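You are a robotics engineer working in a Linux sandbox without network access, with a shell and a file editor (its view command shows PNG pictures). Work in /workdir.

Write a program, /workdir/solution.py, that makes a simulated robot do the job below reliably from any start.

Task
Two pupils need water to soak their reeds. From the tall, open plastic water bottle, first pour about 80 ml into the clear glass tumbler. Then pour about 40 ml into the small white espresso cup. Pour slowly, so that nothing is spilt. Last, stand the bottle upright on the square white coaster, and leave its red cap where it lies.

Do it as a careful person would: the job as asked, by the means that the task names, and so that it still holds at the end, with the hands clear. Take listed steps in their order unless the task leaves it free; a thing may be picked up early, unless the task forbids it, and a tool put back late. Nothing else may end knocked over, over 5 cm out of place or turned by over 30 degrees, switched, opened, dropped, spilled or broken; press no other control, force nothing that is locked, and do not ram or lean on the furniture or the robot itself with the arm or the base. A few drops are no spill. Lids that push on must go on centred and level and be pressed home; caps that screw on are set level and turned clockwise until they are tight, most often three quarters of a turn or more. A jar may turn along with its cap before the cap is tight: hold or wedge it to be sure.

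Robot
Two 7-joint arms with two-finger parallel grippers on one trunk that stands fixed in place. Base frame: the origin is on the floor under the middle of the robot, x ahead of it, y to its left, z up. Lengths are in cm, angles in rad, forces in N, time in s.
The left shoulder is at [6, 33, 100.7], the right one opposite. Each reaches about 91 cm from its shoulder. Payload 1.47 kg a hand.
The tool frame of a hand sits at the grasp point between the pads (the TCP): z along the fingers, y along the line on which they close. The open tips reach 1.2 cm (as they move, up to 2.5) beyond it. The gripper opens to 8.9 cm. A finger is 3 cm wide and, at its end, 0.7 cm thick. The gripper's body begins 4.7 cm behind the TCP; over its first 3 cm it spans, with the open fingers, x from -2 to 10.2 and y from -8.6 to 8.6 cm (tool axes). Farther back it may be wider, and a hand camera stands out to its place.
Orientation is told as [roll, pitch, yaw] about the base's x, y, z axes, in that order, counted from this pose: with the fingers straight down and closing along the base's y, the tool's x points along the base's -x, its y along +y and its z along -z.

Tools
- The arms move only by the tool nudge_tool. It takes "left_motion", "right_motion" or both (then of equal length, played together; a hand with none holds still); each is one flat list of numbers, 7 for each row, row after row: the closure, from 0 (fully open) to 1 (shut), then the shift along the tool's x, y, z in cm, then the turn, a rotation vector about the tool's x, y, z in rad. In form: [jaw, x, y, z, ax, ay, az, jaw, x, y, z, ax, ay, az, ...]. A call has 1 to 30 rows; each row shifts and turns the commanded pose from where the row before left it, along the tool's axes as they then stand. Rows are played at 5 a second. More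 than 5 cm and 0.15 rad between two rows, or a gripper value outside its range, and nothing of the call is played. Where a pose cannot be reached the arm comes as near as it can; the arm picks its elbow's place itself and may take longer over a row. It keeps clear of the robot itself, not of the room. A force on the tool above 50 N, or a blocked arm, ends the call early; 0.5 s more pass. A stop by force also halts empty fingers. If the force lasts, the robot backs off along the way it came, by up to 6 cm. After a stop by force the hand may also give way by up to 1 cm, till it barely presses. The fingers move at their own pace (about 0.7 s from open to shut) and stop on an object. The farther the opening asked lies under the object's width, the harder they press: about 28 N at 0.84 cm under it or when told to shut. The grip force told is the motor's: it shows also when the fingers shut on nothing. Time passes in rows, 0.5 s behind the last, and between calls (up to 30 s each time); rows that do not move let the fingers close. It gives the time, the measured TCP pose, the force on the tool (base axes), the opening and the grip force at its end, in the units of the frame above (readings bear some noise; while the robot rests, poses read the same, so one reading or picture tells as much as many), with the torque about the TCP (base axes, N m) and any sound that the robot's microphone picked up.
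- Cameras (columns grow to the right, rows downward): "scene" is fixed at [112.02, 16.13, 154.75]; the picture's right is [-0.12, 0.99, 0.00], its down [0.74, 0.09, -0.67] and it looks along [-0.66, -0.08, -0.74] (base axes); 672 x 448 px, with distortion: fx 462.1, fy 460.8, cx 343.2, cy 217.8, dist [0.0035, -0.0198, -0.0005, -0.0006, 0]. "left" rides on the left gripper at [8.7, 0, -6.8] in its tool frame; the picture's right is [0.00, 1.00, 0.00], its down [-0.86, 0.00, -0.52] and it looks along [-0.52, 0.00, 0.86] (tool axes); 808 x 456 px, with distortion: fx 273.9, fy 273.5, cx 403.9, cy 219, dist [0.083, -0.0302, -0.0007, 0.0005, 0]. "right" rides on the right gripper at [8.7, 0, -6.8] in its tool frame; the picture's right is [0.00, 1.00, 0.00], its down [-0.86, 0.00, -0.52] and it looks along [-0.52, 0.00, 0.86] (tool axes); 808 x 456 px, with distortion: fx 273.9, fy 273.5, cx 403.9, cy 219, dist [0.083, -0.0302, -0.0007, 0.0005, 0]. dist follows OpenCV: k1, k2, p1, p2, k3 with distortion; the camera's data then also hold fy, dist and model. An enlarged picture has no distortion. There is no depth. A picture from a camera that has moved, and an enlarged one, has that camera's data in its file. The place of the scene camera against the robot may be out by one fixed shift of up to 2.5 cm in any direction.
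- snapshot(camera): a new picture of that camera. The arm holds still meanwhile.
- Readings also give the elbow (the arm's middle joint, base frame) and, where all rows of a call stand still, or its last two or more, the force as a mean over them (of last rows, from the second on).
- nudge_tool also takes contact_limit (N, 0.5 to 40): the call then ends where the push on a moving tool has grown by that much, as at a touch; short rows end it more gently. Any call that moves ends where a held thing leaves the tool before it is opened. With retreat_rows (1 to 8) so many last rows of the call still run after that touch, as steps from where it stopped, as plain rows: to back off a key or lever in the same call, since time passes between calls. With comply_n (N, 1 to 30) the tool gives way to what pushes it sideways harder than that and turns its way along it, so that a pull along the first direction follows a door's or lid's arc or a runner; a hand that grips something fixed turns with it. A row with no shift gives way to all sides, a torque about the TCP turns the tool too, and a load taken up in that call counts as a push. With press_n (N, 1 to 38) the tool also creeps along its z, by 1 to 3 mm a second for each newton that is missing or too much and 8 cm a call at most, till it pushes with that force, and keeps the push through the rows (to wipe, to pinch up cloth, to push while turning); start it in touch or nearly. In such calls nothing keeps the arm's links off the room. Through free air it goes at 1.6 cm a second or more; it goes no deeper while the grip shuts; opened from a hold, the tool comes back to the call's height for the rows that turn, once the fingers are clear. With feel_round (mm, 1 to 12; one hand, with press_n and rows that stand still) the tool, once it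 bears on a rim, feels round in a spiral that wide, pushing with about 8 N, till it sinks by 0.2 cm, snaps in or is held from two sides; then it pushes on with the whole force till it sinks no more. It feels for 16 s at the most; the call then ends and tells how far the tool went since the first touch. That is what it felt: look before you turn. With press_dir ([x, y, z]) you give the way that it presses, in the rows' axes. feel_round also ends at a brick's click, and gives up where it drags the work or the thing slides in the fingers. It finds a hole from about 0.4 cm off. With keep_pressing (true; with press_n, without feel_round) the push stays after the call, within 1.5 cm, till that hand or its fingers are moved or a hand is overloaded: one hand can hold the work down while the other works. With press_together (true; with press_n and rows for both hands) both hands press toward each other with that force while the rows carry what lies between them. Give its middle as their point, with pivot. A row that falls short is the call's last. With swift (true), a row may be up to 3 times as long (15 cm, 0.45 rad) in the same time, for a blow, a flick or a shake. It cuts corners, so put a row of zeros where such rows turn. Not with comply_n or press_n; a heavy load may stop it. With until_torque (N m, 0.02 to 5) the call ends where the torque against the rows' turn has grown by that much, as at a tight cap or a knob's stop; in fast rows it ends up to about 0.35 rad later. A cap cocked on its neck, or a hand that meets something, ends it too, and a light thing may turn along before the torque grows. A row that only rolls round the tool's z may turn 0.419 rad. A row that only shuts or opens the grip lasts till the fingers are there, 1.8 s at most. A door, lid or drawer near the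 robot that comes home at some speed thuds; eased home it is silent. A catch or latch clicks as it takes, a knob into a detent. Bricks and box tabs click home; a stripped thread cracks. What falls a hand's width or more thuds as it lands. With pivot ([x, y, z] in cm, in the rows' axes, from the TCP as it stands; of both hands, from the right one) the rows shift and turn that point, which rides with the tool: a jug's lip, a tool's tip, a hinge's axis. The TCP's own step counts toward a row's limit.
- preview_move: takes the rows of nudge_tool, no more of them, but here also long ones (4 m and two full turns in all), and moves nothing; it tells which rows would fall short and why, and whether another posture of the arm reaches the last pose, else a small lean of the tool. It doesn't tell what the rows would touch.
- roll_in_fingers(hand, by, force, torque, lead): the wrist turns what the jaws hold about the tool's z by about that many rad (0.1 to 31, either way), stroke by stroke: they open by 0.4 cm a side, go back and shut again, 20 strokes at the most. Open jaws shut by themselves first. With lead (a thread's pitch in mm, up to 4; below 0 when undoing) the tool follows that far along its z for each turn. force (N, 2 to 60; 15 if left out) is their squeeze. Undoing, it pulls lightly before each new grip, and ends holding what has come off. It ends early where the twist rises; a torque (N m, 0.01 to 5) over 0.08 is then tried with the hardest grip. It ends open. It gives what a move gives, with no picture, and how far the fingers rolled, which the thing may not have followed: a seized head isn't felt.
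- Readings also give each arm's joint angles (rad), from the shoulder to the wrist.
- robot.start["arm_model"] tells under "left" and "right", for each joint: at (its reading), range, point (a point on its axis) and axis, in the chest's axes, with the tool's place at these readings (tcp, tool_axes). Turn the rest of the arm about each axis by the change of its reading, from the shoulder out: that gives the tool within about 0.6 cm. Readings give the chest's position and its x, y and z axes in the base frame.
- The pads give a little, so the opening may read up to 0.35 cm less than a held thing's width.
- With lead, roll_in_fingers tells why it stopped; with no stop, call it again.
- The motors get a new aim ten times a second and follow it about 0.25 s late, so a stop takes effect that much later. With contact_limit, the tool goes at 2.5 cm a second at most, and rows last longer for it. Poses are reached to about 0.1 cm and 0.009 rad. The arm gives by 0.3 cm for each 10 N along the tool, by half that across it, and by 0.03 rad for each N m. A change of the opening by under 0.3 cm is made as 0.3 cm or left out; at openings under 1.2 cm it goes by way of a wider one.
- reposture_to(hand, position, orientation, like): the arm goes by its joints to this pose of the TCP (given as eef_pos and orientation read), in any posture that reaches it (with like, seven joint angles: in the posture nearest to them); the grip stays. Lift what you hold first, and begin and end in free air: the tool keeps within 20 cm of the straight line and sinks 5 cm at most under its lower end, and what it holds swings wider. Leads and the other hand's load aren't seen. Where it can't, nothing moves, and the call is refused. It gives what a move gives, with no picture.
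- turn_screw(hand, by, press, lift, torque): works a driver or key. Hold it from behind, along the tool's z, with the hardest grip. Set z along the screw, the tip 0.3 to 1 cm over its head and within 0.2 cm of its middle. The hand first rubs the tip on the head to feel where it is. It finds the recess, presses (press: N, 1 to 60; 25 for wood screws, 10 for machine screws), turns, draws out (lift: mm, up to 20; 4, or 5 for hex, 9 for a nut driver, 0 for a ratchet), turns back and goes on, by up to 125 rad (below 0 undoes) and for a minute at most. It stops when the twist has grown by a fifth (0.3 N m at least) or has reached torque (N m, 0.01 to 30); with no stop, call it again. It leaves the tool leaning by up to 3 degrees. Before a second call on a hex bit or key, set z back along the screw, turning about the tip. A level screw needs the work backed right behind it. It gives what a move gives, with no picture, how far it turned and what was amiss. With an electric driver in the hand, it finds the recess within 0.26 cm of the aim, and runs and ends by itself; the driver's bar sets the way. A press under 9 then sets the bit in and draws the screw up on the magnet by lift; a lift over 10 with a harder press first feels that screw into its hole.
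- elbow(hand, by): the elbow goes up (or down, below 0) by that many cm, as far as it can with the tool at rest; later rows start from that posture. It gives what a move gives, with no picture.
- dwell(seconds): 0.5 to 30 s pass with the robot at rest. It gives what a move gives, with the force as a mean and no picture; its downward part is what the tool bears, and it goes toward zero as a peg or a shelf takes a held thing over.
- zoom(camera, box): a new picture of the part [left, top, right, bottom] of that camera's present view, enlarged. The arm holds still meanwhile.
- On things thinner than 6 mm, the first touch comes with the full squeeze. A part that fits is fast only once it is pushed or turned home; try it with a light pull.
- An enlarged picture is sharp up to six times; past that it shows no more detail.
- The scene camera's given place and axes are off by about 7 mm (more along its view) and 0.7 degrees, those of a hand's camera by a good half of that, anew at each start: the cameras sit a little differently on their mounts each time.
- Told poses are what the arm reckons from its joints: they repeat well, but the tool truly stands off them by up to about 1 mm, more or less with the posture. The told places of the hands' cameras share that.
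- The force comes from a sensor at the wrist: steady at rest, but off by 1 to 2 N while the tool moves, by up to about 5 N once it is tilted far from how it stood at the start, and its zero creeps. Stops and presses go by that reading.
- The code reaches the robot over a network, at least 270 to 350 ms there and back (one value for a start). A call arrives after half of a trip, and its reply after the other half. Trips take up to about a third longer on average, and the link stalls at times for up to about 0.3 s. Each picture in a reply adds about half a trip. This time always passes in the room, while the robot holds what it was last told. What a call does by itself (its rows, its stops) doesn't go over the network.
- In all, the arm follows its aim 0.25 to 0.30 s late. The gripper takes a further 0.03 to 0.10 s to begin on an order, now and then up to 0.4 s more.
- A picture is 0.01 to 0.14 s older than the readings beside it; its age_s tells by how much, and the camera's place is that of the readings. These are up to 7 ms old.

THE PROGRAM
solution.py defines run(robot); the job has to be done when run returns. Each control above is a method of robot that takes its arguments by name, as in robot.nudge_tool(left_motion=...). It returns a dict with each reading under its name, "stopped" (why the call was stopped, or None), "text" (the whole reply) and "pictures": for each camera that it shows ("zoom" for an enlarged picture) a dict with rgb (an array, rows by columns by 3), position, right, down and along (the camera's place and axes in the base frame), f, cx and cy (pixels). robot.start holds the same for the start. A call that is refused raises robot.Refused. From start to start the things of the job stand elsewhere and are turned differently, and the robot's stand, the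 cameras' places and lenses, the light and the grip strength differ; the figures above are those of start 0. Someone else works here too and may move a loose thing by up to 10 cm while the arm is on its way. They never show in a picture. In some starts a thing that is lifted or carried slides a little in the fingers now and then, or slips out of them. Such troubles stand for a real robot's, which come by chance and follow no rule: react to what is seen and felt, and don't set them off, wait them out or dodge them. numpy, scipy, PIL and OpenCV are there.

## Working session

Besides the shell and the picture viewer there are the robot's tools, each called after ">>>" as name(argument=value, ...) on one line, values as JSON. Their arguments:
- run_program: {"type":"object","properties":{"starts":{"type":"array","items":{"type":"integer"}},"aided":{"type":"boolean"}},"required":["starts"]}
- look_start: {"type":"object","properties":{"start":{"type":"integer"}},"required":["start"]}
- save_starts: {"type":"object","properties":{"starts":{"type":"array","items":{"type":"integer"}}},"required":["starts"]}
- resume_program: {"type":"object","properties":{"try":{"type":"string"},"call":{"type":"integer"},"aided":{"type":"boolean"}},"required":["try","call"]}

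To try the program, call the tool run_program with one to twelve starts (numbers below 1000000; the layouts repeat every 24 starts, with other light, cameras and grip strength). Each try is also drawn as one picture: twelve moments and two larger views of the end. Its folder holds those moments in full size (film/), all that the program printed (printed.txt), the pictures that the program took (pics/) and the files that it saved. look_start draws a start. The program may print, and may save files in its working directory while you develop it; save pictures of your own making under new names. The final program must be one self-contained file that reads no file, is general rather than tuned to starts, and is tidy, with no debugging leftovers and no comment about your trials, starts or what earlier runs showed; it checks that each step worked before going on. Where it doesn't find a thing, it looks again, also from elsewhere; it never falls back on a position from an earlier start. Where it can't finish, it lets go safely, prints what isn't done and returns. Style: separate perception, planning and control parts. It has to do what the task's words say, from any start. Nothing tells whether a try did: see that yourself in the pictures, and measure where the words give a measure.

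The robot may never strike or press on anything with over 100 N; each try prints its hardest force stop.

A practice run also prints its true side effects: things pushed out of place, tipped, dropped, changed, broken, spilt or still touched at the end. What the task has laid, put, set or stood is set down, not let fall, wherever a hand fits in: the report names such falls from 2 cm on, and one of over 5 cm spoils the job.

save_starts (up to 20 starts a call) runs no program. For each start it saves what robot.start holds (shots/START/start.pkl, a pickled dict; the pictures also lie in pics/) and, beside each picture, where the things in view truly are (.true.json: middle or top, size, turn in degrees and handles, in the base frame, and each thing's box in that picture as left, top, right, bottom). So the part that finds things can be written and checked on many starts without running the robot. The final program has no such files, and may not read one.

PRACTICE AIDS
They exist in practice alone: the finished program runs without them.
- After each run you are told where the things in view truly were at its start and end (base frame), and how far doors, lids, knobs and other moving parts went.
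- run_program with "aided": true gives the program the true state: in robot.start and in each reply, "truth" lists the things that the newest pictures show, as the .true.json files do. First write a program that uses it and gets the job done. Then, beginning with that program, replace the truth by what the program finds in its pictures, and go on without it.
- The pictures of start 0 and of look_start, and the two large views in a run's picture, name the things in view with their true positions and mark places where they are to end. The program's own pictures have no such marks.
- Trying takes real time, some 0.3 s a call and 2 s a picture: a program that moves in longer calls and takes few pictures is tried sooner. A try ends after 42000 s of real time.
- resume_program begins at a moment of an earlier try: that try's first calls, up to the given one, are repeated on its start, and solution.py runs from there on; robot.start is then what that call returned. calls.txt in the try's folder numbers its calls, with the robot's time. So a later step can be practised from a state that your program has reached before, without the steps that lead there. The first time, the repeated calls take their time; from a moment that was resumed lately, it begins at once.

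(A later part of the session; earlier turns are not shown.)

View /workdir/dev/keep/far2.png

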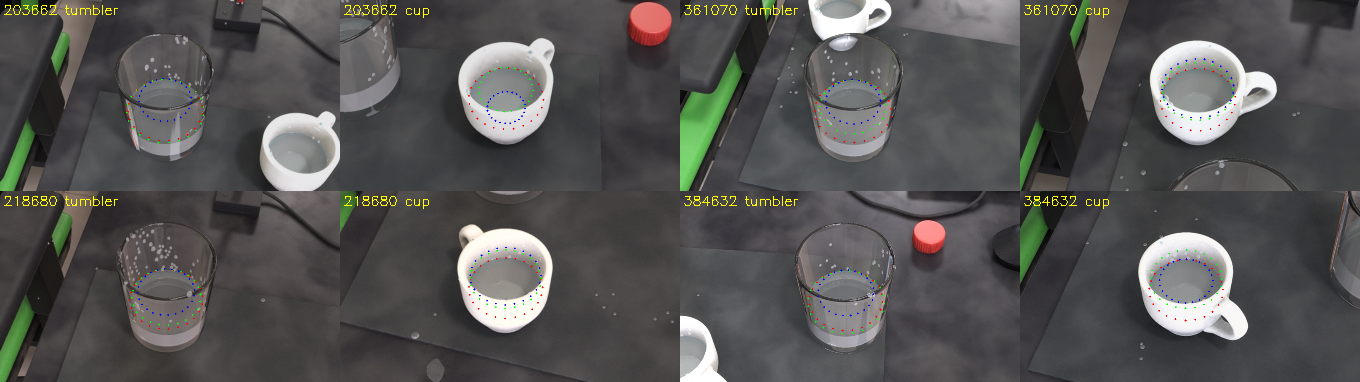

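View /workdir/dev/keep/end030.png

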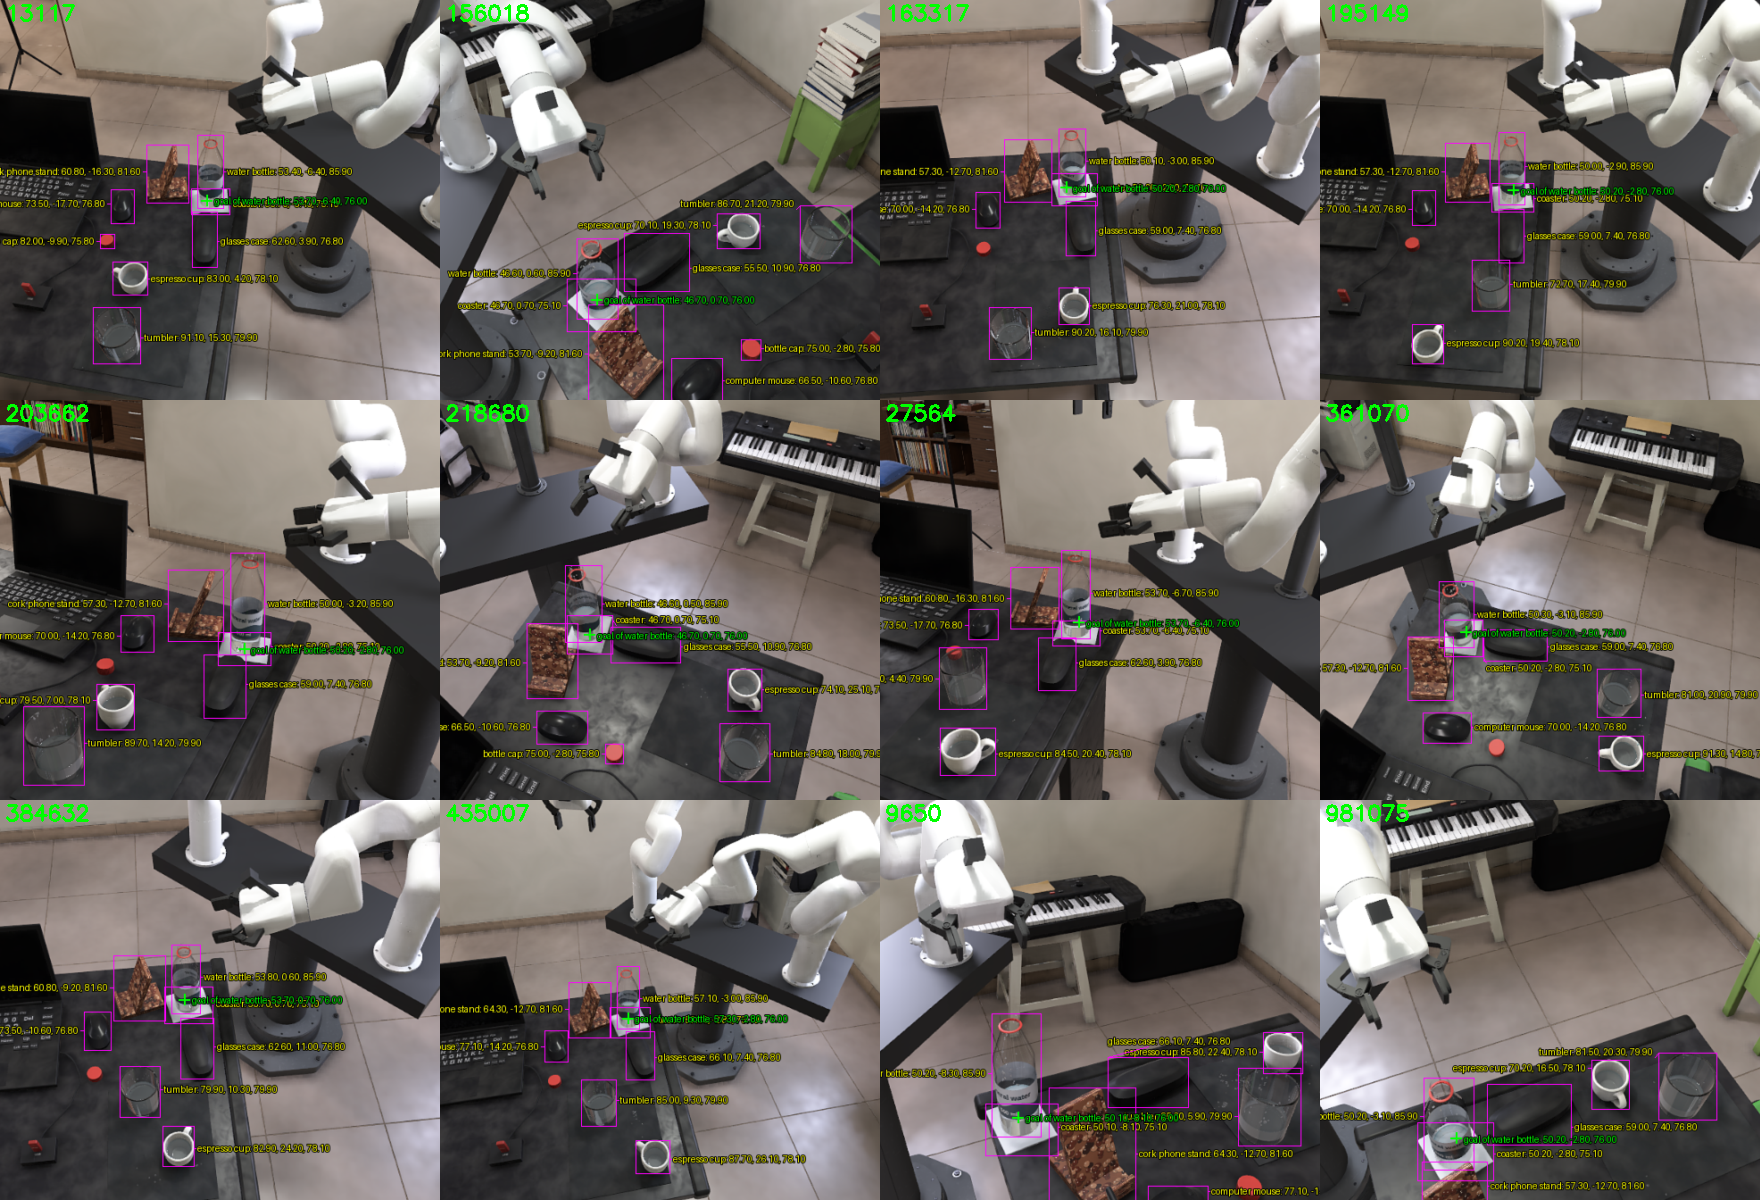

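```bash
cd /workdir; cmp solution.py runs/030_start9650/solution.py && cmp solution.py dev/final_v4.py && echo "identical to the tested file"; grep -nE "truth|VERIFY|pickle|open\(|BASE=" solution.py || echo "no aids, no file reads"; wc -l solution.py
```

```text
identical to the tested file
no aids, no file reads
1493 solution.py
```

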